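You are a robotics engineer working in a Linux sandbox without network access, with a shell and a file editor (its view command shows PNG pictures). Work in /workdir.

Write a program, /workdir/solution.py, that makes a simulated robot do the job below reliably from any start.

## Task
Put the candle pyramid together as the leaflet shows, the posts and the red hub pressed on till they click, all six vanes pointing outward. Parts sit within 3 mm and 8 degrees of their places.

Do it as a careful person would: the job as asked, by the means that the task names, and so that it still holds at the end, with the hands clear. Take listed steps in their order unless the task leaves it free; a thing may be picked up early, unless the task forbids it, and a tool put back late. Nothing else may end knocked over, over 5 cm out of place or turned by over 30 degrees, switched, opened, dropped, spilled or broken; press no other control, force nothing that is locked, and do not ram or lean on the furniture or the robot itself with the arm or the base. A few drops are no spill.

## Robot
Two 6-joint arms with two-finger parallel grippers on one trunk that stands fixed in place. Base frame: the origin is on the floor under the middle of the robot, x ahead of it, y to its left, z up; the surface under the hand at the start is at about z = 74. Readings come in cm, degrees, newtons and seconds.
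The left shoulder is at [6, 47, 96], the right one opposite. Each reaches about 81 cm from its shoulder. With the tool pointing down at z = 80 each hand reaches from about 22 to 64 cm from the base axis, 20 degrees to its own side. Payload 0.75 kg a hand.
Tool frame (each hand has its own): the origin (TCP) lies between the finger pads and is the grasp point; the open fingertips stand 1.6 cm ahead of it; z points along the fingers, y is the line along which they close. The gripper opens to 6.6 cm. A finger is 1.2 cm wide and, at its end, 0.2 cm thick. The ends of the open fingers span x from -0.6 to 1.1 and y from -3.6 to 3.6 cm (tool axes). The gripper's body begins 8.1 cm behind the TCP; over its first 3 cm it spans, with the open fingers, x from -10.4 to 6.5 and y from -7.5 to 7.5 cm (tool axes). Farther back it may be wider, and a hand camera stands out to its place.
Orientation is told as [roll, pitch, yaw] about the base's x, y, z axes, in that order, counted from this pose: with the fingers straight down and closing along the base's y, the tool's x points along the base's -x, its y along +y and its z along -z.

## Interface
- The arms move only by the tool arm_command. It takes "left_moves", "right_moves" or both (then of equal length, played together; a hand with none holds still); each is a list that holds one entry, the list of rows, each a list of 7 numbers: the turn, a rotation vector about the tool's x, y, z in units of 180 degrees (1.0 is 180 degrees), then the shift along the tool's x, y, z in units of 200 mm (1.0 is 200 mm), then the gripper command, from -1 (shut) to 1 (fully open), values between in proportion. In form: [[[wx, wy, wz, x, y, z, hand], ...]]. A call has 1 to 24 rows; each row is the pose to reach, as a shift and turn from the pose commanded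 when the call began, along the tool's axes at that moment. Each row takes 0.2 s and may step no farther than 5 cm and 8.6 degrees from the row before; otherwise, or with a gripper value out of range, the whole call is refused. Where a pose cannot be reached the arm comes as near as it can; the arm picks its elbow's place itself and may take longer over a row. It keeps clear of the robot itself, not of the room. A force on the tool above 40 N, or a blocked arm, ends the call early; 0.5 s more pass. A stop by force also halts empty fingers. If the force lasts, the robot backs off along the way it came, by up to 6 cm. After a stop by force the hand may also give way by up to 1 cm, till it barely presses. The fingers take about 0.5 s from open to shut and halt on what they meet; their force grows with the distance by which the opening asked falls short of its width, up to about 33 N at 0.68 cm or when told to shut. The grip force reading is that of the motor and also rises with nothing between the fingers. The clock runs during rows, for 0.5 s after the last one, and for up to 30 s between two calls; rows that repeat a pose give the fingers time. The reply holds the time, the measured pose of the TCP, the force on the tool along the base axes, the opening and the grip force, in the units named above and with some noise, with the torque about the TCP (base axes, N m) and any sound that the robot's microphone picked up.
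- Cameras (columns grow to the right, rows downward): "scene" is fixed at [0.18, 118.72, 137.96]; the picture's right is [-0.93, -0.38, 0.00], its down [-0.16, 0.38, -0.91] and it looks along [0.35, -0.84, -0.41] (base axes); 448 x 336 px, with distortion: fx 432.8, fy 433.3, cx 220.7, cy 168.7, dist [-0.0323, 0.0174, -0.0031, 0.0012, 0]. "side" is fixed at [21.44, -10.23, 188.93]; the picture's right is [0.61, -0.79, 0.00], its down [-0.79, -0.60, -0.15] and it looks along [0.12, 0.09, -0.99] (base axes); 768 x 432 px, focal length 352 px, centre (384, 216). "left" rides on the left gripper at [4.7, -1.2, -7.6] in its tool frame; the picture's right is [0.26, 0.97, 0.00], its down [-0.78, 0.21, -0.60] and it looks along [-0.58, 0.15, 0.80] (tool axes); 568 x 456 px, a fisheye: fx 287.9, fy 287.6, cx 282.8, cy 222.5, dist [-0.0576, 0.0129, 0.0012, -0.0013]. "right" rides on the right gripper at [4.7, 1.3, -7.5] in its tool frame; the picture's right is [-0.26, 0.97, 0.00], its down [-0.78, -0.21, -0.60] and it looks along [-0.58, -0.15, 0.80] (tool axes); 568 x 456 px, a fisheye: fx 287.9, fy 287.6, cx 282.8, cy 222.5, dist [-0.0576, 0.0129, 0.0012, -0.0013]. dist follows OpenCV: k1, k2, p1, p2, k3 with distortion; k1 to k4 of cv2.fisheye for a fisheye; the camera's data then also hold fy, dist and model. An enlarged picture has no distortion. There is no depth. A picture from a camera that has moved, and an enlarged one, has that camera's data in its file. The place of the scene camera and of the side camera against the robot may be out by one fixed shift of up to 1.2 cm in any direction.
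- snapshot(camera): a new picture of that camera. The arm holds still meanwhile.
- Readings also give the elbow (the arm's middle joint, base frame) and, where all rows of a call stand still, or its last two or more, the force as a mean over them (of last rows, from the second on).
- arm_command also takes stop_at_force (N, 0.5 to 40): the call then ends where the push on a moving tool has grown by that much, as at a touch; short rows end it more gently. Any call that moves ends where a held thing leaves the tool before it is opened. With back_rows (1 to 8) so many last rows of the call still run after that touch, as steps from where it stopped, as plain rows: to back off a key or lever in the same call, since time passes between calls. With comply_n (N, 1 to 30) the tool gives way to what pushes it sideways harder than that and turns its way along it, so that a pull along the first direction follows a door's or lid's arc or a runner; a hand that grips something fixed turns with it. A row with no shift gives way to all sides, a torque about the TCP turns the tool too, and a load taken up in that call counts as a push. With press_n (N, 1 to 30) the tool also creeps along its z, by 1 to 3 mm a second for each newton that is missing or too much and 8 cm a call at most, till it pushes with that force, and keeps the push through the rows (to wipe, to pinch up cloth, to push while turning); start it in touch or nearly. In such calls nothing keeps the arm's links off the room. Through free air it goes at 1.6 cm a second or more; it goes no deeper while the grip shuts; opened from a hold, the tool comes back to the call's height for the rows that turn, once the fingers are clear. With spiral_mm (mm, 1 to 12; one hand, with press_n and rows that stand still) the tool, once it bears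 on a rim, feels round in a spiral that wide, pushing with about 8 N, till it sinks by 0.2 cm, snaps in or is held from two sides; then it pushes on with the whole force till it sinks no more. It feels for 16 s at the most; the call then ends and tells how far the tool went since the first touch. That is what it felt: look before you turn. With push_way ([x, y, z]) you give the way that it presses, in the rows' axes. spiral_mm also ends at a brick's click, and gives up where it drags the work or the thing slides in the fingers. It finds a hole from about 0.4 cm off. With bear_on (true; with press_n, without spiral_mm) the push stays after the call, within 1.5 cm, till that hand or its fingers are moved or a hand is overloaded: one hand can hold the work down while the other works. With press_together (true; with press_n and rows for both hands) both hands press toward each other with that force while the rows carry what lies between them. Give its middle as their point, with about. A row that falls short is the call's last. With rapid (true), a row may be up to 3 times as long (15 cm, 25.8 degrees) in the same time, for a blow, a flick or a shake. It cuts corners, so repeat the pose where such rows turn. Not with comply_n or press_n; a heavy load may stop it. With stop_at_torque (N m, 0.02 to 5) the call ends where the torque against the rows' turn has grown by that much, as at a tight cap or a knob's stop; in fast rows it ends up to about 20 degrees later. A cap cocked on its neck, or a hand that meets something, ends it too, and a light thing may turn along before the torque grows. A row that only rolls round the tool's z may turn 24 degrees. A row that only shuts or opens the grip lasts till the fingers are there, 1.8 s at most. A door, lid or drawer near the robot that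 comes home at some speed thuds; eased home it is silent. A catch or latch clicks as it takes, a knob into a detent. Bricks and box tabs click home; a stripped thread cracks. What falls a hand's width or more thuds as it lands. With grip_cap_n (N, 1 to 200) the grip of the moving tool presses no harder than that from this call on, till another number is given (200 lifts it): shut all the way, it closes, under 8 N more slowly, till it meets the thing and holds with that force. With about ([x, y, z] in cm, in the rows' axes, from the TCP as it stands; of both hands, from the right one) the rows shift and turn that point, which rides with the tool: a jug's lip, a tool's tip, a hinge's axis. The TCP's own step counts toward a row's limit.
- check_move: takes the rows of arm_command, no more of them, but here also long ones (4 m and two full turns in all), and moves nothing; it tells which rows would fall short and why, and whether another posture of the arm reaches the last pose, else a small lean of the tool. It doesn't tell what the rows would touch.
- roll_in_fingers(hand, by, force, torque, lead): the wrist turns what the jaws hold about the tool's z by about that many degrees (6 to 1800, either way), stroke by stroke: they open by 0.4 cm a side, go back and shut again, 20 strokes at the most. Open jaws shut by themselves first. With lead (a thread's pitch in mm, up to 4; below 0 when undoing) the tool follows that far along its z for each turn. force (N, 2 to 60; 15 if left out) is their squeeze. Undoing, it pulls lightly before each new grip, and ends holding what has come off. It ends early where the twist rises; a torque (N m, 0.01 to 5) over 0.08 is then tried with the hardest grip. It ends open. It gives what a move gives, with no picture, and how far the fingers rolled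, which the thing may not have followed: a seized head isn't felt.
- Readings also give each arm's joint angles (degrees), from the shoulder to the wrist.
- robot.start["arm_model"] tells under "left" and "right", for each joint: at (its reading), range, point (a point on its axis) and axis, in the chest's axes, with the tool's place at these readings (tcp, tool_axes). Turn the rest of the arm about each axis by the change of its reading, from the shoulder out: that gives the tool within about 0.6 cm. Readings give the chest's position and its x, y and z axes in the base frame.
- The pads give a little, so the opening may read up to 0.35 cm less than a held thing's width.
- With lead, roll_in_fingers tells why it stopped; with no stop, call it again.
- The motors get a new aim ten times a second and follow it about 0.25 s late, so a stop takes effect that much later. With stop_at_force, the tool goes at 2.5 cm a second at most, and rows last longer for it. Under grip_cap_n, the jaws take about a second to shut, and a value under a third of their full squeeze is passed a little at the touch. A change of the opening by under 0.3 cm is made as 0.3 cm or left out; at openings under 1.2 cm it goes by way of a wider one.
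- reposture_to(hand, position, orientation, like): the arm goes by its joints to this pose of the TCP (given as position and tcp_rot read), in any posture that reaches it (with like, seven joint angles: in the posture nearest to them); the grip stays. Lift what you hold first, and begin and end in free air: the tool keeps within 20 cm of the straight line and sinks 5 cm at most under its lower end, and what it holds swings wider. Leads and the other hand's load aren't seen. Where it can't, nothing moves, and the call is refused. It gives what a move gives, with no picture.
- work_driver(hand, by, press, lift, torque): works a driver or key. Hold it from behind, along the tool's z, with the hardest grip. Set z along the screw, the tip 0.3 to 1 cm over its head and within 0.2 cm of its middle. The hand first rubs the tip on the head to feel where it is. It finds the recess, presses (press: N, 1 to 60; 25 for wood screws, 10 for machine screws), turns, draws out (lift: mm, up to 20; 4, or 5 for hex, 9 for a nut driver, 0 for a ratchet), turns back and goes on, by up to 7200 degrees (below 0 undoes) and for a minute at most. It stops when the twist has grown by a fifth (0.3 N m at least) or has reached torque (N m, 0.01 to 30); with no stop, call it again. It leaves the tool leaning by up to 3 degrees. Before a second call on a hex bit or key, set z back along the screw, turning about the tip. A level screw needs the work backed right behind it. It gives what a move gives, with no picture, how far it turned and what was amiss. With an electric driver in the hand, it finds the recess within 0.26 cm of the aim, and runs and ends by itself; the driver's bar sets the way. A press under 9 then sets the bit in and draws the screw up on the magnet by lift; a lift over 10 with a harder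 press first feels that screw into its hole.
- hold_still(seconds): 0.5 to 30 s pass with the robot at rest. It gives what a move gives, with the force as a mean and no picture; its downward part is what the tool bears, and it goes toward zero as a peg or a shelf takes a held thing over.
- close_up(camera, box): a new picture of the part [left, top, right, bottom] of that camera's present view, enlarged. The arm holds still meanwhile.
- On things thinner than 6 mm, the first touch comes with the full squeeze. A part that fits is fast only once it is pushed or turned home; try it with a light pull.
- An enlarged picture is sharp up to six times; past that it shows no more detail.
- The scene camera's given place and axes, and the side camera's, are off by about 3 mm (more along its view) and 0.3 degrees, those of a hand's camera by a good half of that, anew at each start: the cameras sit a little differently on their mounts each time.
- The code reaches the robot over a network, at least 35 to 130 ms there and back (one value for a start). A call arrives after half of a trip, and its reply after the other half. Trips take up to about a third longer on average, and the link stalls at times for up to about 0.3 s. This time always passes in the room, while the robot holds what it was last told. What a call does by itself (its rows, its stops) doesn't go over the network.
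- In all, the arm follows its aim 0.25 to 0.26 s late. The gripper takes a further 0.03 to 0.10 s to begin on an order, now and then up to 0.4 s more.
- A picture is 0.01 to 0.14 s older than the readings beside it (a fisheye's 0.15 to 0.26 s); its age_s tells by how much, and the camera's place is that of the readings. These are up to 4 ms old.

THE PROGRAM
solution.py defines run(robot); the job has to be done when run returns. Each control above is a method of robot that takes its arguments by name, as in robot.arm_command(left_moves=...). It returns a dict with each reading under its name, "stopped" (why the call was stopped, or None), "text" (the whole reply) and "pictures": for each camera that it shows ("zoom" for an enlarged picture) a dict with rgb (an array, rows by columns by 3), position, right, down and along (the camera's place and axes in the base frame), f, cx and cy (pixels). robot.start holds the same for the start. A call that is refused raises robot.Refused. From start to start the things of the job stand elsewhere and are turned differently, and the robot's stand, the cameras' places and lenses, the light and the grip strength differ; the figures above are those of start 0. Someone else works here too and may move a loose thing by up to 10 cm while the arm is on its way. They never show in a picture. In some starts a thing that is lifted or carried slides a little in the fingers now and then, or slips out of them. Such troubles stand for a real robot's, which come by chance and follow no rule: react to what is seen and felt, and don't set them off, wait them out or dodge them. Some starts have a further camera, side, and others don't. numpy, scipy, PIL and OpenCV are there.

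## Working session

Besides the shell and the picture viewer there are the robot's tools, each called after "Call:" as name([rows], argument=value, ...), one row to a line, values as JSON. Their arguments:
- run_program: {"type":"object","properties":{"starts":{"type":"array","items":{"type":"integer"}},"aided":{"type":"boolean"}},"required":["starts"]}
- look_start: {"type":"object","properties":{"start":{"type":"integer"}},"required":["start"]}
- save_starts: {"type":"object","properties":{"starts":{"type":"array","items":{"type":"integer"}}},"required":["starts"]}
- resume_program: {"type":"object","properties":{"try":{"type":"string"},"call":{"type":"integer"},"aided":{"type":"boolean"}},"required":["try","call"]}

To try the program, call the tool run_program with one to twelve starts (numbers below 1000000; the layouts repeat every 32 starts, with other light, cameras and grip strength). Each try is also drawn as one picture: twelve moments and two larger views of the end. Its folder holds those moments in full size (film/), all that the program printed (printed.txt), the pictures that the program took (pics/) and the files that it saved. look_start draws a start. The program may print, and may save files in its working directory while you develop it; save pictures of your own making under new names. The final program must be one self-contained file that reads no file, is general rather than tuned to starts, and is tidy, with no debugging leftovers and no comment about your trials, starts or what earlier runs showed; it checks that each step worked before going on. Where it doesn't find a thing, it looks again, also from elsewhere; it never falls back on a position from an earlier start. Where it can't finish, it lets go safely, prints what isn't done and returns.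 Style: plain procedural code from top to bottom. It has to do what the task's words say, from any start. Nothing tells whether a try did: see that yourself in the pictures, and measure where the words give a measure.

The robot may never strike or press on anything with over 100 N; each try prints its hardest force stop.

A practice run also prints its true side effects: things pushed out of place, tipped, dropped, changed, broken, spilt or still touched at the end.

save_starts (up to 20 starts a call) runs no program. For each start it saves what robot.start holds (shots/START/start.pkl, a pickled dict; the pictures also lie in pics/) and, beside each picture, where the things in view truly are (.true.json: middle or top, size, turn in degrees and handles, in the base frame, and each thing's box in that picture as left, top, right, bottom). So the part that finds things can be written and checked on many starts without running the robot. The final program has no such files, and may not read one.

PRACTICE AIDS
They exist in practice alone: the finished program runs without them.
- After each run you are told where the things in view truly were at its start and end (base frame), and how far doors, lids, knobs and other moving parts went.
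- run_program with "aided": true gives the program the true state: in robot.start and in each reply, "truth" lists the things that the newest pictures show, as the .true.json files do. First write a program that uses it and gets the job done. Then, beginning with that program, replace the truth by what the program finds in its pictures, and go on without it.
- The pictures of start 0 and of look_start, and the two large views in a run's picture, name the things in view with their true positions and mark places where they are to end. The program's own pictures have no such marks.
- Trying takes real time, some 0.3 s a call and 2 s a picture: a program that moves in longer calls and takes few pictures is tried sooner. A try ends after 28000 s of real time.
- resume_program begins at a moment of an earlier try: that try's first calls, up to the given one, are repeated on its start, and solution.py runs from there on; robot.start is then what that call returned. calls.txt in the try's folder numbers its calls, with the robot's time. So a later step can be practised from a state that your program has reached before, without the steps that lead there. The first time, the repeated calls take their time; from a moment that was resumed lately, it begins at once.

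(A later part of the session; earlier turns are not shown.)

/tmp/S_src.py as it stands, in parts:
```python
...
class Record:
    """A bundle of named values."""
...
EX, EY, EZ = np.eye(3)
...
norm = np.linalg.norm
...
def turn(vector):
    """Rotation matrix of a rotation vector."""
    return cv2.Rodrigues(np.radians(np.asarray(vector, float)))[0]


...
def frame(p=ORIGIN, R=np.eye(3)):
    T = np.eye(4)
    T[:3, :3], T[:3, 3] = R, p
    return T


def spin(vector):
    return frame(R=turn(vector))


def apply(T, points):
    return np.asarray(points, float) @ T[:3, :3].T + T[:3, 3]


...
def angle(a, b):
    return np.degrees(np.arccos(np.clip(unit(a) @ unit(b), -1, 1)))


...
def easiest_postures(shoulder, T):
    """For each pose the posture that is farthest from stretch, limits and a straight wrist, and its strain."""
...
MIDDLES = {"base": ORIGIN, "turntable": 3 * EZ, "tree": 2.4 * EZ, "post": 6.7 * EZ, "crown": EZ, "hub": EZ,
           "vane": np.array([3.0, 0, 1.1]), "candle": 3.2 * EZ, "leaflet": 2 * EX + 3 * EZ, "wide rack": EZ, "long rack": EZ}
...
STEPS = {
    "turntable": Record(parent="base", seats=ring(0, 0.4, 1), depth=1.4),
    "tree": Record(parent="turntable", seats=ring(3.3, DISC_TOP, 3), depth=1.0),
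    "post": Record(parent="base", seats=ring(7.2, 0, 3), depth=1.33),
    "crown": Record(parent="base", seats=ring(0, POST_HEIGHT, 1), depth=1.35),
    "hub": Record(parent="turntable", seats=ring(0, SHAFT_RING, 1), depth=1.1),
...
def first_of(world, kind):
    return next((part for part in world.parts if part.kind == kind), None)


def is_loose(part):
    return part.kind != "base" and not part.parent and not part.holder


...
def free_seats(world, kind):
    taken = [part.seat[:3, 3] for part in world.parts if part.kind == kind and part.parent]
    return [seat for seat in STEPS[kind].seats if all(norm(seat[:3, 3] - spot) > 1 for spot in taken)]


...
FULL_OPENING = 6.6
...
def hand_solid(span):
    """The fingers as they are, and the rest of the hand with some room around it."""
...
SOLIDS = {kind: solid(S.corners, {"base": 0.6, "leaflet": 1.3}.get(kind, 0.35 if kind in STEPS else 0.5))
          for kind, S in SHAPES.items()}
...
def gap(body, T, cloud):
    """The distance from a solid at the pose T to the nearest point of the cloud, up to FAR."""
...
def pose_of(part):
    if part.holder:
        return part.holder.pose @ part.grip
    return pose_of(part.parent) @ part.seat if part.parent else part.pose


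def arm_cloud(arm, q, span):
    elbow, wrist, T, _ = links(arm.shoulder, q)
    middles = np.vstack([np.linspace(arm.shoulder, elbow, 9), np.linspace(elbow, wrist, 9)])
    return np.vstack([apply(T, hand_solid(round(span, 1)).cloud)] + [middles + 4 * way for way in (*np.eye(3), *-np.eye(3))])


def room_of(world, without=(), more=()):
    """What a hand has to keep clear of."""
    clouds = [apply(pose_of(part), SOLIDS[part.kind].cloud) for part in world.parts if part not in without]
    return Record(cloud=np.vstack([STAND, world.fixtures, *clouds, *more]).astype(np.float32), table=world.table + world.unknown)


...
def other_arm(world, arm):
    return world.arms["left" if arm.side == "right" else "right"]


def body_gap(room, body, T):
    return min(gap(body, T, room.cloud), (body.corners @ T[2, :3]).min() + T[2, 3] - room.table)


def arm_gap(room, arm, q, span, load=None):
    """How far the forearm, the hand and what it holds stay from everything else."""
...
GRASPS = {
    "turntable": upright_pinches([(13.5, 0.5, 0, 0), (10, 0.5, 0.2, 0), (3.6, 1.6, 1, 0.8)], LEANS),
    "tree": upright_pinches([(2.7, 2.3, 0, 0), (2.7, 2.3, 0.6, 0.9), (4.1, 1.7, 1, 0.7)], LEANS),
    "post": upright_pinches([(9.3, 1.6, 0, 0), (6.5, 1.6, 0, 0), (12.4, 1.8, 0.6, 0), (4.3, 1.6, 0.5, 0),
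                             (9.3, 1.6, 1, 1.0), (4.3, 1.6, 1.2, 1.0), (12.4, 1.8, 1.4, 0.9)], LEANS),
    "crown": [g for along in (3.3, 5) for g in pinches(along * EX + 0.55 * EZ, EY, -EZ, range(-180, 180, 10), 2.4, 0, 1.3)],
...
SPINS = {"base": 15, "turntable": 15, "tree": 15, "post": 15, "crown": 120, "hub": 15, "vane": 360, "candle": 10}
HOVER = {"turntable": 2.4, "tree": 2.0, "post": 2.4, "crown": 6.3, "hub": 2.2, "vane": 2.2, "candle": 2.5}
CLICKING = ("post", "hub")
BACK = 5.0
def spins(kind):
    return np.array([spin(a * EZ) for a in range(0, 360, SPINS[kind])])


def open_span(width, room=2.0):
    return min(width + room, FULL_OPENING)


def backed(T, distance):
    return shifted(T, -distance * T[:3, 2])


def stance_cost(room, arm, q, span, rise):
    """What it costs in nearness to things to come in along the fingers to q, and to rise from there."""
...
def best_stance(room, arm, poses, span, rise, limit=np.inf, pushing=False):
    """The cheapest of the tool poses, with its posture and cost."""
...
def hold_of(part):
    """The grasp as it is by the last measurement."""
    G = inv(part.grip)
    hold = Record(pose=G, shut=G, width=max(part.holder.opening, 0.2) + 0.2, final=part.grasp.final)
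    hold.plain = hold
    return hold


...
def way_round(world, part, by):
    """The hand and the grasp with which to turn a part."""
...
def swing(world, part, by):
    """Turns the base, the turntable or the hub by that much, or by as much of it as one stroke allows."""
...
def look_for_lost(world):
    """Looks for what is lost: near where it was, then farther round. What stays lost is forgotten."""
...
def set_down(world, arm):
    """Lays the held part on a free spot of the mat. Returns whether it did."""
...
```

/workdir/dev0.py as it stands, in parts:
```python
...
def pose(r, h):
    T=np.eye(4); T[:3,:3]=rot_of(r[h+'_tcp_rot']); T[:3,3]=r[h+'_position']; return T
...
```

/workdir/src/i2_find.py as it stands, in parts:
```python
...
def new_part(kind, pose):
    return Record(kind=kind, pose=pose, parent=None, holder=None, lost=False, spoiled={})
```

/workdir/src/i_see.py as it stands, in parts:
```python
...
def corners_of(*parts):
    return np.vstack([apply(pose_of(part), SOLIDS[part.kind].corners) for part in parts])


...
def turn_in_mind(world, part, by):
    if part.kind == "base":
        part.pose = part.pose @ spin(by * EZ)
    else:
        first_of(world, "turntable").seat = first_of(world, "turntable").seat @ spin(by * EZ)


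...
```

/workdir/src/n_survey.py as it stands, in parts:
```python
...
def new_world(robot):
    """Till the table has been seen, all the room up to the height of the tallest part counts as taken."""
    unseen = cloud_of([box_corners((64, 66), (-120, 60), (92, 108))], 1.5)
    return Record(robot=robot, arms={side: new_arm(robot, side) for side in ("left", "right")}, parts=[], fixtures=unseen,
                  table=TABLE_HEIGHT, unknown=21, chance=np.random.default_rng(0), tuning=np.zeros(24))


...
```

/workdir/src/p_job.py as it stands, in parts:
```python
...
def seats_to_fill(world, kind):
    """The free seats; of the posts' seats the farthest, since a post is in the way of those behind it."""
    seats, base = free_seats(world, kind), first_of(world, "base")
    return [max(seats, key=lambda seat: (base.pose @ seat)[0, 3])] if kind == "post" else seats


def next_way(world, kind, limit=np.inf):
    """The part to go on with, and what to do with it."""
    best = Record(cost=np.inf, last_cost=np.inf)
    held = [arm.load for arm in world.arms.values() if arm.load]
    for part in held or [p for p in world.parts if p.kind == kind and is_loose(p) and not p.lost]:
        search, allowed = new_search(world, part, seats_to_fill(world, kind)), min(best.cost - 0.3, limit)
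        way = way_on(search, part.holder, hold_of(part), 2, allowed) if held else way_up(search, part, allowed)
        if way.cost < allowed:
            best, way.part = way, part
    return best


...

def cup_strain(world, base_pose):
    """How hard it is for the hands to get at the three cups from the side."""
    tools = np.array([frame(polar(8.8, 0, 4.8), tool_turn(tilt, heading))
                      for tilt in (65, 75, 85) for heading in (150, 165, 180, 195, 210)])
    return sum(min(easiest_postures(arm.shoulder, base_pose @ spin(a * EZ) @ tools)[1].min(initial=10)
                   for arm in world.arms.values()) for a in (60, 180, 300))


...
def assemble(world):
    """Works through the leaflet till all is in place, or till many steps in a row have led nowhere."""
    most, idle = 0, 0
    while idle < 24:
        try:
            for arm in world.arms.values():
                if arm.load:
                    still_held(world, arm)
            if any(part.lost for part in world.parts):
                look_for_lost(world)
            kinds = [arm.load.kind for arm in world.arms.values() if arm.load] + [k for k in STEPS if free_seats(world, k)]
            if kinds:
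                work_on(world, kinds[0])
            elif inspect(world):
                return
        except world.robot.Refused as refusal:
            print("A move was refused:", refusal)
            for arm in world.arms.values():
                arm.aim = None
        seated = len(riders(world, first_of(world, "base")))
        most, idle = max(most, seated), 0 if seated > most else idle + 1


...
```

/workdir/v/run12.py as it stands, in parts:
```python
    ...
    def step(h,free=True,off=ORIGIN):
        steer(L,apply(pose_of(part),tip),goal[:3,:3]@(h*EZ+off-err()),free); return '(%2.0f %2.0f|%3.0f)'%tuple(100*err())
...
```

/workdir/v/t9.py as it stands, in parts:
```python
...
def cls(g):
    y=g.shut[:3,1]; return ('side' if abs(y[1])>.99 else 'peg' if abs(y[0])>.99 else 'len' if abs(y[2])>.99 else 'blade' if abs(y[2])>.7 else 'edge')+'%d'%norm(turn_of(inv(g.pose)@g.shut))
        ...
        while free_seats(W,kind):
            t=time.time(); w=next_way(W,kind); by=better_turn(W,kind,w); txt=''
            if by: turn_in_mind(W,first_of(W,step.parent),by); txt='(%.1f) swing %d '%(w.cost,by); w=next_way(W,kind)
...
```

```bash
cd /workdir && cat > src/h2_ways.py <<'E'


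# ------------------------------------------------- planning a part's way to its seat

HAND_OVER_COST = 3.0
MEETING_SPOTS = np.array([(x, y, z) for x in (31, 38) for y in (-12, 0, 12) for z in (90, 98, 107)], float)
MEETINGS = np.array([frame(MEETING_SPOTS[k % len(MEETING_SPOTS)], R)
                     for k, R in enumerate(Rotation.random(6000, random_state=0).as_matrix())])
NO_WAY = Record(cost=np.inf)


def new_search(world, kind, seats):
    """What the planning for a kind of part keeps at hand. A setting is a turn of the rotor, with its cost."""
    carrier, middle = first_of(world, STEPS[kind].parent), first_of(world, "base").pose[:3, 3]
    moving = [p for p in world.parts if p.holder or p.kind == kind and is_loose(p) and norm(p.pose[:3, 3] - middle) < 12]
    spots = np.array([seat @ turned_by for seat in seats for turned_by in spins(kind)])
    search = Record(world=world, kind=kind, spots=spots, settings=[], known={}, least={})
    for by in [0] + [30, -30, 60, -60, 90, -90, 120, -120, 150, -150, 180] * (kind in ("tree", "vane")):
        turn_in_mind(world, carrier, by)
        cost = (1.5 + abs(by) / 60 + world.spoiled.get("swing", 0)) * (by != 0)
        search.settings.append(Record(by=by, cost=cost, room=room_of(world, moving), goals=pose_of(carrier) @ spots))
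        turn_in_mind(world, carrier, -by)
    goals, costs = (np.array([getattr(s, name) for s in search.settings]) for name in ("goals", "cost"))
    for arm in world.arms.values():
        least = {g: (easiest_postures(arm.shoulder, goals @ g.shut)[1].min(1) + costs).min()
                 for g in GRASPS[kind] if g.final and g.plain is g}
        search.least[arm] = np.array([least.get(g.plain, np.inf) for g in GRASPS[kind]])
    return search


def way_in(search, arm, hold, limit):
    """How an arm can put the part into a seat as it holds it, and by how much the rotor has to be turned for that."""
    best, key = NO_WAY, (arm.side, "place")
    for setting in search.settings if hold.final else []:
        effort = setting.cost + search.world.spoiled.get(key, 0)
        stance = best_stance(setting.room, arm, setting.goals @ hold.shut, open_span(hold.width, 1), HOVER[search.kind],
                             min(best.cost, limit) - effort, search.kind in CLICKING)
        if effort + stance.cost < best.cost:
            best = Record(cost=effort + stance.cost, act="place", key=key, by=setting.by, stance=stance,
                          seat=search.spots[stance.index])
    return best


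@lru_cache(100000)
def hands_apart(first, second, turned_by):
    """Whether two hands on one part keep clear of each other as one comes and the other goes."""
    second = turned_grasp(second, spin(turned_by * EZ))
    for staying, moving in ((first, second), (second, first)):
        cloud = apply(staying.shut, hand_solid(round(staying.width, 1)).cloud).astype(np.float32)
        hand = hand_solid(round(open_span(moving.width), 1))
        if any(gap(hand, backed(moving.shut, back), cloud) < 0.7 for back in (0, BACK / 2, BACK)):
            return False
    return True


def meeting(search, giver, hold, grasp, limit):
    """The postures of both arms for a hand-over."""
    taker, room = other_arm(search.world, giver), search.settings[0].room
    poses = MEETINGS @ frame(-MIDDLES[search.kind])
    (giving, first), (taking, second) = (easiest_postures(a.shoulder, poses @ g.shut)
                                         for a, g in ((giver, hold), (taker, grasp)))
    costs = 0.5 * (first + second) + (MEETINGS[:, 2, 3] - 90) / 40
    for k in np.argsort(costs)[:40]:
        if costs[k] >= limit:
            break
        sides = ((giver, giving[k], hold, taker, taking[k]), (taker, taking[k], grasp, giver, giving[k]))
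        if all(stance_cost(room, arm, q, FULL_OPENING, 0) == 0
               and arm_gap(Record(cloud=arm_cloud(other, beside, 0), table=0), arm, q, g.width) > 0.3
               for arm, q, g, other, beside in sides):
            if body_gap(room, SOLIDS[search.kind], poses[k]) > 2:
                return Record(cost=costs[k], giving=giving[k], taking=taking[k])
    return NO_WAY


def way_on(search, arm, hold, passes, limit=np.inf):
    """The cheapest way from a hold to a seat, with up to so many hand-overs."""
    best, searched = search.known.get((arm, hold, passes), (NO_WAY, -np.inf))
    if best.cost < searched or limit <= searched:
        return best
    best, other = way_on(search, arm, hold, 0, limit) if passes else way_in(search, arm, hold, limit), other_arm(search.world, arm)
    if passes:
        grasps, turns = GRASPS[search.kind], range(0, 360, max(45, SPINS[search.kind]))
        least = np.minimum(search.least[other], HAND_OVER_COST + search.least[arm].min() if passes > 1 else np.inf)
        facing = np.array([g.shut[:3, 2] for g in grasps]) @ np.transpose([hold.shut[:3, 2] @ turn(a * EZ) for a in turns])
        costs = [g.cost + search.world.spoiled.get((other.side, g), 0) if g.plain is g else np.inf for g in grasps]
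        efforts = HAND_OVER_COST + np.array(costs)[:, None] + 0.4 * facing
        bounds = efforts + least[:, None]
        for k, t in zip(*np.unravel_index(np.argsort(bounds, None), bounds.shape)):
            allowed = min(best.cost - 0.5, limit, 18)
            if bounds[k, t] >= allowed:
                break
            if hands_apart(hold, grasps[k], turns[t]):
                rest = way_on(search, other, grasps[k], passes - 1, allowed - efforts[k, t])
                if efforts[k, t] + rest.cost < allowed:
                    grasp = turned_grasp(grasps[k], spin(turns[t] * EZ))
                    place = meeting(search, arm, hold, grasp, allowed - efforts[k, t] - rest.cost)
                    if place.cost < np.inf:
                        best = Record(cost=efforts[k, t] + rest.cost + place.cost, act="pass", key=(other.side, grasps[k]),
                                      by=rest.by, grasp=grasp, meeting=place)
    search.known[arm, hold, passes] = best, limit
    return best


def turned_grasp(grasp, turned_by):
    return Record(**{**vars(grasp), "pose": turned_by @ grasp.pose, "shut": turned_by @ grasp.shut})


def pick_options(search, part):
    """The grasps on a loose part, each with the least that its whole way can cost.

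    Where room is short, a grasp may be taken with a narrower opening or a little higher."""
    world, grasps, options = search.world, GRASPS[part.kind], []
    room = room_of(world, [part])
    room.table = min(room.table, corners_of(part)[:, 2].min()) - 0.05
    poses = part.pose @ spins(part.kind) @ np.array([g.pose for g in grasps])[:, None]
    for arm in world.arms.values():
        passed = HAND_OVER_COST + min(search.least[other_arm(world, arm)].min(), HAND_OVER_COST + search.least[arm].min())
        strains = easiest_postures(arm.shoulder, poses)[1].min(1)
        for grasp, tools, strain, least in zip(grasps, poses, strains, np.minimum(search.least[arm], passed)):
            low = tools[:, 2, 3].min() < room.table + 4
            for narrower, higher in [(0, 0), (0.9, 0)] + [(0, 0.3), (0.9, 0.3), (0.5, 0.6)] * int(low):
                effort = grasp.cost + world.spoiled.get((part, arm.side, grasp), 0) + 1.5 * narrower + 3 * higher
                options.append(Record(bound=effort + strain + least, effort=effort, least=least, part=part, room=room, arm=arm,
                                      grasp=grasp, width=grasp.width - narrower, tools=tools, higher=higher))
    return options


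def way_up(search, parts):
    """The cheapest way for one of the loose parts; it begins with picking it up."""
    best = NO_WAY
    for o in sorted((option for part in parts for option in pick_options(search, part)), key=lambda option: option.bound):
        allowed = best.cost - 0.3 - o.effort
        if o.bound - o.effort >= allowed:
            break
        stance = best_stance(o.room, o.arm, frame(o.higher * EZ) @ o.tools, open_span(o.width), 3, allowed - o.least)
        if stance.cost + o.least < allowed:
            rest = way_on(search, o.arm, o.grasp.plain, 2, allowed - stance.cost)
            if stance.cost + rest.cost < allowed:
                grasp = turned_grasp(o.grasp, spins(search.kind)[stance.index])
                grasp.width = o.width
                best = Record(cost=o.effort + stance.cost + rest.cost, act="pick", key=(o.part, o.arm.side, o.grasp), by=rest.by,
                              part=o.part, arm=o.arm, grasp=grasp, stance=stance)
    return best
E
python3 - <<'E'
p='/workdir/src/p_job.py'; s=open(p).read()
a=s.index('def next_way'); b=s.index('def cup_strain')
s=s[:a]+'''def next_way(world, kind):
    """The part to go on with, and what to do with it."""
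    search, held = new_search(world, kind, seats_to_fill(world, kind)), [part for part in world.parts if part.holder]
    if held:
        return Record(**vars(way_on(search, held[0].holder, hold_of(held[0]), 2)), part=held[0])
    return way_up(search, [part for part in world.parts if part.kind == kind and is_loose(part)])


def work_on(world, kind):
    """Takes the next step toward one more part of the kind in its place. A step that fails counts as dearer from then on."""
    if not any(part.kind == kind and not part.parent for part in world.parts):
        return look_for_lost(world)
    way = next_way(world, kind)
    if np.isinf(way.cost):
        if not any(arm.load and set_down(world, arm) for arm in world.arms.values()):
            for part in world.parts:
                part.lost = part.kind == kind and is_loose(part)
    elif way.by:
        swung = swing(world, first_of(world, STEPS[kind].parent), way.by)
        world.spoiled["swing"] = world.spoiled.get("swing", 0) + (0.3 if swung else 2)
    elif not {"pick": pick, "pass": hand_over, "place": place}[way.act](world, way.part, way):
        world.spoiled[way.key] = world.spoiled.get(way.key, 0) + 1


'''+s[b:]
s=s.replace("for heading in (150, 165, 180, 195, 210)","for heading in range(120, 241, 15)")
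s=s.replace('''        most, idle = max(most, seated), 0 if seated > most else idle + 1
''','''        idle += 1
        if seated > most:
            most, idle, world.spoiled = seated, 0, {}
''')
open(p,'w').write(s)
p='/workdir/src/i2_find.py'; s=open(p).read()
s=s.replace(", lost=False, spoiled={})",", lost=False)")
open(p,'w').write(s)
p='/workdir/src/n_survey.py'; s=open(p).read()
s=s.replace("tuning=np.zeros(24))","tuning=np.zeros(24), spoiled={})")
open(p,'w').write(s)
p='/workdir/src/i_see.py'; s=open(p).read()
s=s.replace('''    else:
        first_of(world, "turntable").seat''','''    elif by:
        first_of(world, "turntable").seat''')
open(p,'w').write(s)
p='/workdir/v/t9.py'; s=open(p).read()
a=s.index("            t=time.time(); w=next_way")
s=s[:a]+'''            t=time.time(); w=next_way(W,kind); txt=''
            if w.cost<np.inf and w.by: turn_in_mind(W,first_of(W,step.parent),w.by); txt='swing %d (%.1f) '%(w.by,way_round(W,first_of(W,step.parent),w.by).cost); w=next_way(W,kind)
            if np.isinf(w.cost): print('  ',kind,'NO WAY','%.1fs'%(time.time()-t)); part=[p for p in W.parts if p.kind==kind and is_loose(p)][0]; part.seat=free_seats(W,kind)[0]
            else:
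                part=w.part; s=new_search(W,kind,seats_to_fill(W,kind)); t=time.time()-t
                arm,g=w.arm,w.grasp; txt+='%s pick tilt %d'%(arm.side,angle(w.stance.pose[:3,2],-EZ))+' %s w%.1f c%.1f'%(cls(g) if kind=='vane' else '',g.width,w.stance.cost)
                for p in (2,1,0):
                    o=way_on(s,arm,g.plain,p)
                    if o.act=='place': txt+=' place tilt %d cost %.1f'%(angle(o.stance.pose[:3,2],-EZ),o.cost); break
                    txt+=' pass(%.1f %s)'%(o.meeting.cost,cls(o.grasp) if kind=='vane' else ''); arm,g=other_arm(W,arm),o.grasp
                print('  ',kind,part.pose[:2,3].round(),'%.1f'%w.cost,txt,'%.0fs'%t); part.seat=o.seat
            part.parent=first_of(W,step.parent)
'''
open(p,'w').write(s)
E
(./py v/t9.py 3 4 > /tmp/o2.txt 2>&1 &) ; time ./py v/t9.py 2 5; sleep 5; cat /tmp/o2.txt
```

```text
{'turntable': 43, 'tree': 84, 'post': 155, 'crown': 112, 'hub': 28, 'vane': 782, 'candle': 84}
start 2 [52.86 -7.94] turn 10 1.2 1.6
   turntable [55. 14.] 0.3 left pick tilt 85  w0.5 c0.2 place tilt 85 cost 0.1 0s
   tree [30.  7.] 0.9 right pick tilt 65  w2.3 c0.7 place tilt 65 cost 0.2 1s
   tree [30. 20.] 1.1 left pick tilt 45  w2.3 c0.5 place tilt 45 cost 0.6 0s
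   tree [43. 24.] 1.2 swing 90 (0.6) left pick tilt 44  w2.3 c0.5 place tilt 44 cost 0.7 1s
   post [36. 21.] 4.6 right pick tilt 84  w1.8 c1.1 place tilt 85 cost 2.9 3s
   post [36. 32.] 1.2 left pick tilt 25  w1.6 c0.2 place tilt 25 cost 0.9 0s
   post [36. 26.] 4.2 left pick tilt 54  w1.8 c0.1 place tilt 54 cost 3.6 1s
   crown [65. 30.] 2.2 left pick tilt 39  w2.4 c1.3 place tilt 39 cost 0.0 0s
   hub [ 36. -27.] 1.1 right pick tilt 24  w2.2 c0.4 place tilt 25 cost 0.7 0s
   vane [ 71. -32.] 7.7 right pick tilt 42 blade18 w0.8 c0.6 pass(0.0 side0) place tilt 45 cost 2.5 6s
   vane [ 57. -30.] 8.3 right pick tilt 13 peg0 w0.7 c0.2 pass(0.1 blade0) pass(0.1 side0) place tilt 29 cost 0.9 6s
   vane [ 40. -39.] 8.3 right pick tilt 37 blade33 w1.2 c0.2 pass(0.0 side0) place tilt 44 cost 2.9 5s
   vane [ 54. -26.] 11.1 right pick tilt 13 edge0 w4.2 c0.1 pass(0.3 peg0) pass(0.2 side0) place tilt 45 cost 1.3 11s
   vane [ 37. -52.] 10.4 swing -90 (1.6) right pick tilt 19 len14 w3.6 c0.6 pass(0.4 blade0) pass(0.2 side0) place tilt 14 cost 1.2 15s
   vane [ 30. -18.] 10.2 swing -60 (1.1) right pick tilt 10 len14 w3.6 c0.4 pass(0.3 blade0) pass(0.2 side0) place tilt 14 cost 1.1 9s
   candle [ 34. -36.] 1.3 right pick tilt 64  w1.4 c0.8 place tilt 65 cost 0.5 2s
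   candle [ 34. -47.] 1.2 right pick tilt 75  w1.4 c1.2 place tilt 75 cost 0.0 1s
   candle [ 34. -42.] 7.7 right pick tilt 44  w1.4 c0.2 pass(0.1 ) place tilt 65 cost 2.7 9s
start 5 [48.17  3.41] turn 0 0.3 0.3
   turntable [55. 23.] 0.0 left pick tilt 24  w0.5 c0.0 place tilt 25 cost 0.0 0s
   tree [30. -1.] 0.5 left pick tilt 65  w2.3 c0.5 place tilt 65 cost 0.0 1s
   tree [41. 31.] 2.3 left pick tilt 45  w2.3 c0.5 place tilt 45 cost 1.2 2s
   tree [46. 19.] 5.9 left pick tilt 35  w1.8 c1.0 place tilt 65 cost 1.7 3s
   post [36. 42.] 3.7 left pick tilt 45  w1.6 c0.4 place tilt 45 cost 3.3 7s
   post [36. 31.] 2.3 left pick tilt 74  w1.6 c0.5 place tilt 75 cost 1.7 2s
   post [36. 36.] 0.0 left pick tilt 0  w1.6 c0.0 place tilt 0 cost 0.0 0s
   crown [55. 37.] 0.6 left pick tilt 9  w2.4 c0.6 place tilt 9 cost 0.0 0s
   hub [ 32. -16.] 3.2 right pick tilt 44  w2.2 c0.1 place tilt 45 cost 2.3 0s
   vane [ 52. -14.] 2.4 right pick tilt 32 side0 w1.2 c1.4 place tilt 29 cost 0.9 1s
   vane [ 59. -29.] 3.1 right pick tilt 47 side0 w1.2 c1.5 place tilt 45 cost 1.6 0s
   vane [ 45. -14.] 2.6 swing -60 (0.7) right pick tilt 31 side0 w1.2 c1.6 place tilt 29 cost 1.0 2s
   vane [ 64. -25.] 8.7 right pick tilt 15 blade44 w1.5 c0.7 pass(0.1 side0) place tilt 30 cost 3.0 4s
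   vane [ 48. -34.] 10.5 swing -60 (0.7) right pick tilt 19 len14 w3.6 c0.6 pass(0.2 blade0) pass(0.2 side0) place tilt 29 cost 1.2 7s
   vane [ 70. -39.] 11.0 swing -120 (3.0) right pick tilt 34 len14 w3.6 c1.3 pass(0.2 blade0) pass(0.2 side0) place tilt 29 cost 1.1 3s
   candle [ 33. -26.] 0.8 right pick tilt 64  w1.4 c0.6 place tilt 65 cost 0.2 0s
   candle [ 33. -37.] 1.0 right pick tilt 65  w1.4 c0.6 place tilt 65 cost 0.4 0s
   candle [ 33. -32.] 6.4 right pick tilt 55  w1.4 c0.3 pass(0.1 ) place tilt 65 cost 1.7 5s
real	1m56.461s
user	1m54.887s
sys	0m0.334s
```

```bash
cd /workdir && ls && wc -l src/*.py && cat /tmp/o2.txt | tail -60; cat v/dev.py
```

```text
__pycache__
build.py
dev0.py
devv.py
pics
py
runs
shots
solution.py
src
start0
v
    33 src/a2_paint.py
   150 src/a_geom.py
   148 src/b_shape.py
   168 src/c_fit.py
   117 src/d_parts.py
   261 src/e_move.py
    45 src/f_calib.py
   150 src/g_room.py
   143 src/h2_ways.py
   119 src/h_plan.py
   170 src/i2_find.py
   110 src/i_see.py
    83 src/j_act.py
   107 src/k_do.py
   218 src/l_place.py
   128 src/n_survey.py
   121 src/o_mend.py
    99 src/p_job.py
  2370 total
np.set_printoptions(precision=2,suppress=True,linewidth=200)
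import pickle as _pk, time as _tm, os as _os, re as _re
class Trace:
    def __init__(s,robot,n=0): s._r=robot; s.start=robot.start; s.Refused=robot.Refused; s.n=n; s.t=0; s.last=None
    def __getattr__(s,name):
        f=getattr(s._r,name)
        def g(**k):
            s.n+=1; r=f(**k); s.t=r.get('time_s',s.t); s.last=r
            extra=[l for l in r.get('text','').split('\n') if _re.search('click|thud|crack|sound|heard|slid|left the',l)]
            if r.get('stopped') or extra: print('   [%d] %s STOP=%s %s'%(s.n,name,r.get('stopped'),extra))
            return r
        return g
DBG=Record(n=0,moves=[],robot=None)
def say(*a): print('[%d %.0fs]'%(DBG.robot.n,DBG.robot.t),*a,flush=True)
def snap(tag,view,items=()):
    im=np.clip(view.rgb,0,255).astype(np.uint8)[:,:,::-1].copy()
    for S,T in items:
        E=seen_edges(view,S,T,most=1500)
        for p in E.pixels.round().astype(int): im[p[1]:p[1]+2,p[0]:p[0]+1]=(255,60,255)
    DBG.n+=1; cv2.putText(im,'%d %s'%(DBG.n,tag),(4,20),0,0.65,(0,255,255),2); cv2.imwrite('d%03d_%s.jpg'%(DBG.n,tag.split()[0]),im,[1,85])
_follow=follow
def follow(arm,path,*a,**k):
    s=_follow(arm,path,*a,**k)
    if s: say('follow:',s,arm.q-path[-1])
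    return s
_refit=refit
def refit(world,views,part,*a,**k):
    t=_tm.time(); old=pose_of(part); f=_refit(world,views,part,*a,**k); m=MIDDLES[part.kind]
    snap('%s %.2f n%d'%(part.kind,f.score,f.count),views[-1],[(SHAPES[part.kind],f.pose)])
    say('  d%d fit'%DBG.n,part.kind,views[-1].arm.side[0],'%.2f n%d'%(f.score,f.count),'turn',turn_of(f.pose@inv(old)).round(1),'shift',apply(f.pose,m)-apply(old,m),'%.1fs'%(_tm.time()-t))
    return f
_go=go
def go(world,arm,goal,*a,**k):
    r=_go(world,arm,goal,*a,**k)
    if not r: say('go failed',arm.side,arm.q,goal)
    return r
def save(world,name):
    arms=list(world.arms.values()); keep=[(a.robot,a.reply) for a in arms]; r=world.robot
    for a in arms: a.robot=None; a.reply=None
    world.robot=None
    class P(_pk.Pickler):
        def reducer_override(s,o):
            if isinstance(o,Record): return (__import__('argparse').Namespace,(),o.__dict__)
            return NotImplemented
    with open(name+'.pkl','wb') as f: P(f).dump((world,r.n))
    for a,(x,y) in zip(arms,keep): a.robot,a.reply=x,y
    world.robot=r; say('saved',name)
def restore(robot,path):
    class U(_pk.Unpickler):
        def find_class(s,m,n): return Record if n=='Namespace' else super().find_class(m,n)
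    world,n=U(open(path,'rb')).load(); robot=DBG.robot=world.robot=Trace(robot,n)
    for a in world.arms.values(): a.robot=robot; a.__dict__.setdefault('clicks',0); a.reply=robot.start; take_reading(a,robot.start); a.aim=None; a.rest=easiest_postures(a.shoulder, frame([28, 1.05 * a.shoulder[1], 107], DOWN))[0]
    for p in world.parts: p.__dict__.setdefault('spoiled',{}); p.__dict__.setdefault('lost',False)
    return world
def logged(name,fmt):
    f=globals()[name]
    def g(*a,**k):
        t=_tm.time(); r=f(*a,**k); say(name,fmt(r,*a),'(%.0fs)'%(_tm.time()-t)); return r
    globals()[name]=g
def _w(w): return 'cost %.1f last %.1f %s'%(w.cost,w.last_cost,w.act)+(' %s tilt %d w%.1f at %s'%(w.arm.side,angle(w.stance.pose[:3,2],-EZ),w.grasp.width,w.part.pose[:2,3].round()) if w.act=='pick' else ' tilt %d'%angle(w.stance.pose[:3,2],-EZ) if w.act=='place' else '')
for _n in ('pick','hand_over','place'): logged(_n,lambda r,W,p,w:'%s %s %s open %s'%(p.kind,r,_w(w),[a.opening for a in W.arms.values()]))
logged('swing',lambda r,W,p,by:'%s %d %s'%(p.kind,by,r))

def quiet(name,report):
    f=globals()[name]
    def g(world,part,seat,*a,**k):
        global look,refit
        vs=[]; fs=[]; lk,rf=look,refit
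        def look(*a,**k): vs.append(lk(*a,**k)); return vs[-1]
        def refit(*a,**k): fs.append(_refit(*a,**k)); return fs[-1]
        try: r=f(world,part,seat,*a,**k)
        finally: look,refit=lk,rf
        for v in vs: snap(name[4:],v,[(x.shape,x.pose) for x in fs]+([(SHAPES[part.kind],pose_of(part))] if len(fs)==1 else []))
        pair=None if r is None else report(part,r); t=tip_of(part.kind); sc=' '.join('%.2f/%d'%(x.score,x.count) for x in fs)
        if pair: say('  d%d'%DBG.n,name[4:],part.kind,sc,(100*(apply(pair[0],t)-apply(pair[1],t))).round(),turn_of(pair[0]@inv(pair[1])).round(1))
        else: say('  d%d'%DBG.n,name[4:],'NOT SEEN',part.kind,sc)
        return r
    globals()[name]=g
quiet('see_seat',lambda p,r:(pose_of(p),r)); quiet('see_amiss',lambda p,r:r)
_push=push_down
def push_down(arm,start,point,force,aside=ORIGIN):
    r=_push(arm,start,point,force,aside); say('    push',force,(100*aside[:2]).round(),'read',(100*(arm.pose-links(arm.shoulder,start)[2])[:3,3]).round(),(arm.q-start).round(1),np.round(arm.reply.get(arm.side+'_mean force',arm.force),1)); return r
```

```bash
cd /workdir && cat src/p_job.py src/o_mend.py
```

```text
# ------------------------------------------------------------------ the job

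def seats_to_fill(world, kind):
    """The free seats; of the posts' seats the farthest, since a post is in the way of those behind it."""
    seats, base = free_seats(world, kind), first_of(world, "base")
    return [max(seats, key=lambda seat: (base.pose @ seat)[0, 3])] if kind == "post" else seats


def next_way(world, kind):
    """The part to go on with, and what to do with it."""
    search, held = new_search(world, kind, seats_to_fill(world, kind)), [part for part in world.parts if part.holder]
    if held:
        return Record(**vars(way_on(search, held[0].holder, hold_of(held[0]), 2)), part=held[0])
    return way_up(search, [part for part in world.parts if part.kind == kind and is_loose(part)])


def work_on(world, kind):
    """Takes the next step toward one more part of the kind in its place. A step that fails counts as dearer from then on."""
    if not any(part.kind == kind and not part.parent for part in world.parts):
        return look_for_lost(world)
    way = next_way(world, kind)
    if np.isinf(way.cost):
        if not any(arm.load and set_down(world, arm) for arm in world.arms.values()):
            for part in world.parts:
                part.lost = part.kind == kind and is_loose(part)
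    elif way.by:
        swung = swing(world, first_of(world, STEPS[kind].parent), way.by)
        world.spoiled["swing"] = world.spoiled.get("swing", 0) + (0.3 if swung else 2)
    elif not {"pick": pick, "pass": hand_over, "place": place}[way.act](world, way.part, way):
        world.spoiled[way.key] = world.spoiled.get(way.key, 0) + 1


def cup_strain(world, base_pose):
    """How hard it is for the hands to get at the three cups from the side."""
    tools = np.array([frame(polar(8.8, 0, 4.8), tool_turn(tilt, heading))
                      for tilt in (65, 75, 85) for heading in range(120, 241, 15)])
    return sum(min(easiest_postures(arm.shoulder, base_pose @ spin(a * EZ) @ tools)[1].min(initial=10)
                   for arm in world.arms.values()) for a in (60, 180, 300))


def turn_base(world):
    """Turns the bare base so that no cup lies behind the pyramid, where no hand would get at it."""
    base = first_of(world, "base")
    for _ in range(4):
        costs = {by: cup_strain(world, base.pose @ spin(by * EZ)) + abs(by) / 40 for by in range(-60, 61, 5)}
        by = min(costs, key=costs.get)
        if costs[by] < costs[0] - 1.5:
            swing(world, base, by)
        if base.lost:
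            look_for_lost(world)


def assemble(world):
    """Works through the leaflet till all is in place, or till many steps in a row have led nowhere."""
    most, idle = 0, 0
    while idle < 24:
        try:
            for arm in world.arms.values():
                if arm.load:
                    still_held(world, arm)
            if any(part.lost for part in world.parts):
                look_for_lost(world)
            kinds = [arm.load.kind for arm in world.arms.values() if arm.load] + [k for k in STEPS if free_seats(world, k)]
            if kinds:
                work_on(world, kinds[0])
            elif inspect(world):
                return
        except world.robot.Refused as refusal:
            print("A move was refused:", refusal)
            for arm in world.arms.values():
                arm.aim = None
        seated = len(riders(world, first_of(world, "base")))
        idle += 1
        if seated > most:
            most, idle, world.spoiled = seated, 0, {}


def finish(world):
    """Lays down what is still held, takes the hands away and tells what is not done."""
    for arm in world.arms.values():
        if arm.load and not any(set_down(world, arm) for _ in range(3)):
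            print("The", arm.side, "hand found no room to lay down the", arm.load.kind)
    for arm in 2 * list(world.arms.values()):
        park(world, arm)
    undone = [f"{len(free_seats(world, kind))} x {kind}" for kind in STEPS if free_seats(world, kind)]
    undone += [f"{missing_clicks(world)} x click"] * (missing_clicks(world) > 0)
    print("Not done: " + ", ".join(undone) if undone else "The pyramid is put together.")


def run(robot):
    world = new_world(robot)
    if survey(world):
        turn_base(world)
        assemble(world)
    else:
        print("The base was not found.")
    finish(world)


# ------------------------------------------------------------ when things go wrong

def free_arms(world, spot):
    return sorted((arm for arm in world.arms.values() if not arm.load), key=lambda arm: norm(arm.shoulder - spot))


def views_of(views, part):
    """The nearest views that have the part in them."""
    spot = apply(pose_of(part), MIDDLES[part.kind])
    showing = [view for view in views if in_sight(view, project(view, spot), 25)]
    return sorted(showing, key=lambda view: norm(view.pose[:3, 3] - spot))[:6]


def find_base_again(world, views):
    base, spot = first_of(world, "base"), spot_base(views)
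    if spot is not None:
        base.pose = shifted(base.pose, (spot - base.pose)[:3, 3] * [1, 1, 0])
        found = refit(world, views_of(views, base), base, (1, 1, 8, 1, 1, 0.2), 0, 60)
        if found.sure:
            base.pose, base.lost = found.pose, False


def check_known(world, views):
    """Fits the known parts in the views. Loose ones that are gone count as lost; returns the doubtful seated ones."""
    base, doubtful = first_of(world, "base"), []
    if base.lost:
        find_base_again(world, views)
    for part in [base] + riders(world, base) + [p for p in world.parts if is_loose(p) and p.kind in STEPS and not p.lost]:
        seeing = views_of(views, part)
        if len(seeing) < 2:
            continue
        carries = part.kind in ("base", "turntable", "hub") and not is_loose(part)
        found = refit(world, seeing, part, (4, 4, 6, 0.5, 0.5, 0.4), 0, 180 * carries * (part is not base))
        if found.count < 60:
            continue
        off = norm(apply(found.pose, found.pivot) - apply(pose_of(part), found.pivot))
        there = found.score > 0.33 and off < (0.45 if part.parent else 2)
        if there and (carries or is_loose(part)):
            believe(world, part, found.pose)
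        part.lost = not there and not part.parent
        if part.parent and not there:
            doubtful.append(part)
    return doubtful


def look_closer(world, parts):
    """Looks at seated parts from near by; those that are not home count as loose again."""
    for part in parts:
        points = apply(pose_of(part), [ORIGIN, MIDDLES[part.kind]])
        arms = free_arms(world, points[0])
        watcher = next((arm for arm in arms if part.parent and watch(world, arm, points, 35, (20, 25, 31), [part])), None)
        if watcher:
            sits_well(world, part, watcher, 0.35)


def look_for_lost(world):
    """Looks for what is lost: near where it was, then farther round. What stays lost is forgotten."""
    spots = np.array([pose_of(part)[:3, 3] for part in world.parts if part.lost] or [TABLE_SPOTS.mean(0)])
    apart = norm((TABLE_SPOTS[:, None] - spots)[..., :2], axis=2).min(1)
    views, world.unknown = [], 8
    for radius, count in ((14, 4), (28, 6), (200, 10)):
        if any(part.lost for part in world.parts) or radius > 100:
            for arm in free_arms(world, spots[0])[:1 if radius < 20 else 2]:
                views += tour(world, arm, TABLE_SPOTS[apart < radius], count, (26, 42), [])
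            look_closer(world, check_known(world, views))
            if take_stock(world, views) and not any(part.lost for part in world.parts):
                break
    world.parts, world.unknown = [part for part in world.parts if not (part.lost and is_loose(part))], 0
    for part in world.parts:
        part.lost = False


def set_down(world, arm):
    """Lays the held part on a free spot of the mat. Returns whether it did."""
    part, room, count = arm.load, room_for(world, arm), 3000
    turns = np.array([tool_turn(*a) for a in world.chance.uniform((-10, -180, -180), (70, 180, 180), (count, 3))])
    poses = np.array([frame(ORIGIN, R @ part.grip[:3, :3]) for R in turns])
    poses[:, :2, 3] = world.chance.uniform(world.mat[0] + 8, np.minimum(world.mat[1] - 8, 62), (count, 2))
    poses[:, 2, 3] = world.table + 0.25 - (poses[:, 2, :3] @ SOLIDS[part.kind].corners.T).min(1)
    tools = poses @ inv(part.grip)
    q, strain = easiest_postures(arm.shoulder, tools)
    costs = strain + poses[:, 2, :3] @ MIDDLES[part.kind] + poses[:, 2, 3] + norm(tools[:, :3, 3] - arm.pose[:3, 3], axis=1) / 40
    for k in np.argsort(costs)[:np.isfinite(costs).sum()]:
        if gap(SOLIDS[part.kind], poses[k], room.cloud) >= FAR and stance_cost(room, arm, q[k], open_span(arm.opening), 4) < 1.5:
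            if not go(world, arm, nearest_posture(arm, shifted(tools[k], 4 * EZ), q[k])) or glide(arm, tools[k], 1.0, free=False):
                return False
            part.pose, part.holder, part.lost, arm.load = pose_of(part), None, True, None
            let_go(arm)
            return True
    return False


def missing_clicks(world):
    seated = sum(part.kind in CLICKING and part.parent is not None for part in world.parts)
    return seated - sum(arm.clicks for arm in world.arms.values())


def press_again(world, post):
    """Presses on the crown over a post, with shut fingers."""
    point = apply(pose_of(post.parent), post.seat[:3, 3] * 0.87 + (POST_HEIGHT + 1) * EZ)
    turns = [tool_turn(tilt, heading) for tilt in (0, 10, 20, 30) for heading in range(-180, 180, 15)]
    poses = np.array([frame(point + 0.4 * EZ - 1.6 * R[:, 2], R) for R in turns])
    stances = [(best_stance(room_of(world), arm, poses, 0, 3, pushing=True), arm) for arm in free_arms(world, point)]
    stance, arm = min(stances, key=lambda pair: pair[0].cost)
    if stance.cost < np.inf:
        make_way(world, arm, stance.q)
        if go(world, arm, nearest_posture(arm, shifted(stance.pose, 3 * EZ), stance.q), 0):
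            if not glide(arm, shifted(stance.pose, -0.4 * EZ), 0.7, free=False):
                press_home(world, post, arm, post.seat, arm)
            glide(arm, shifted(arm.pose, 3 * EZ), 1.0, free=False)


def inspect(world):
    """Looks at the finished pyramid from all round. Returns whether every part is still in its place."""
    base = first_of(world, "base")
    points = apply(base.pose, [polar(8, bearing, z) for bearing in range(0, 360, 60) for z in (3, 19)])
    views = [view for arm in world.arms.values() for view in tour(world, arm, points, 4, (27, 40), [])]
    look_closer(world, check_known(world, views))
    return not any(free_seats(world, kind) for kind in STEPS)
```

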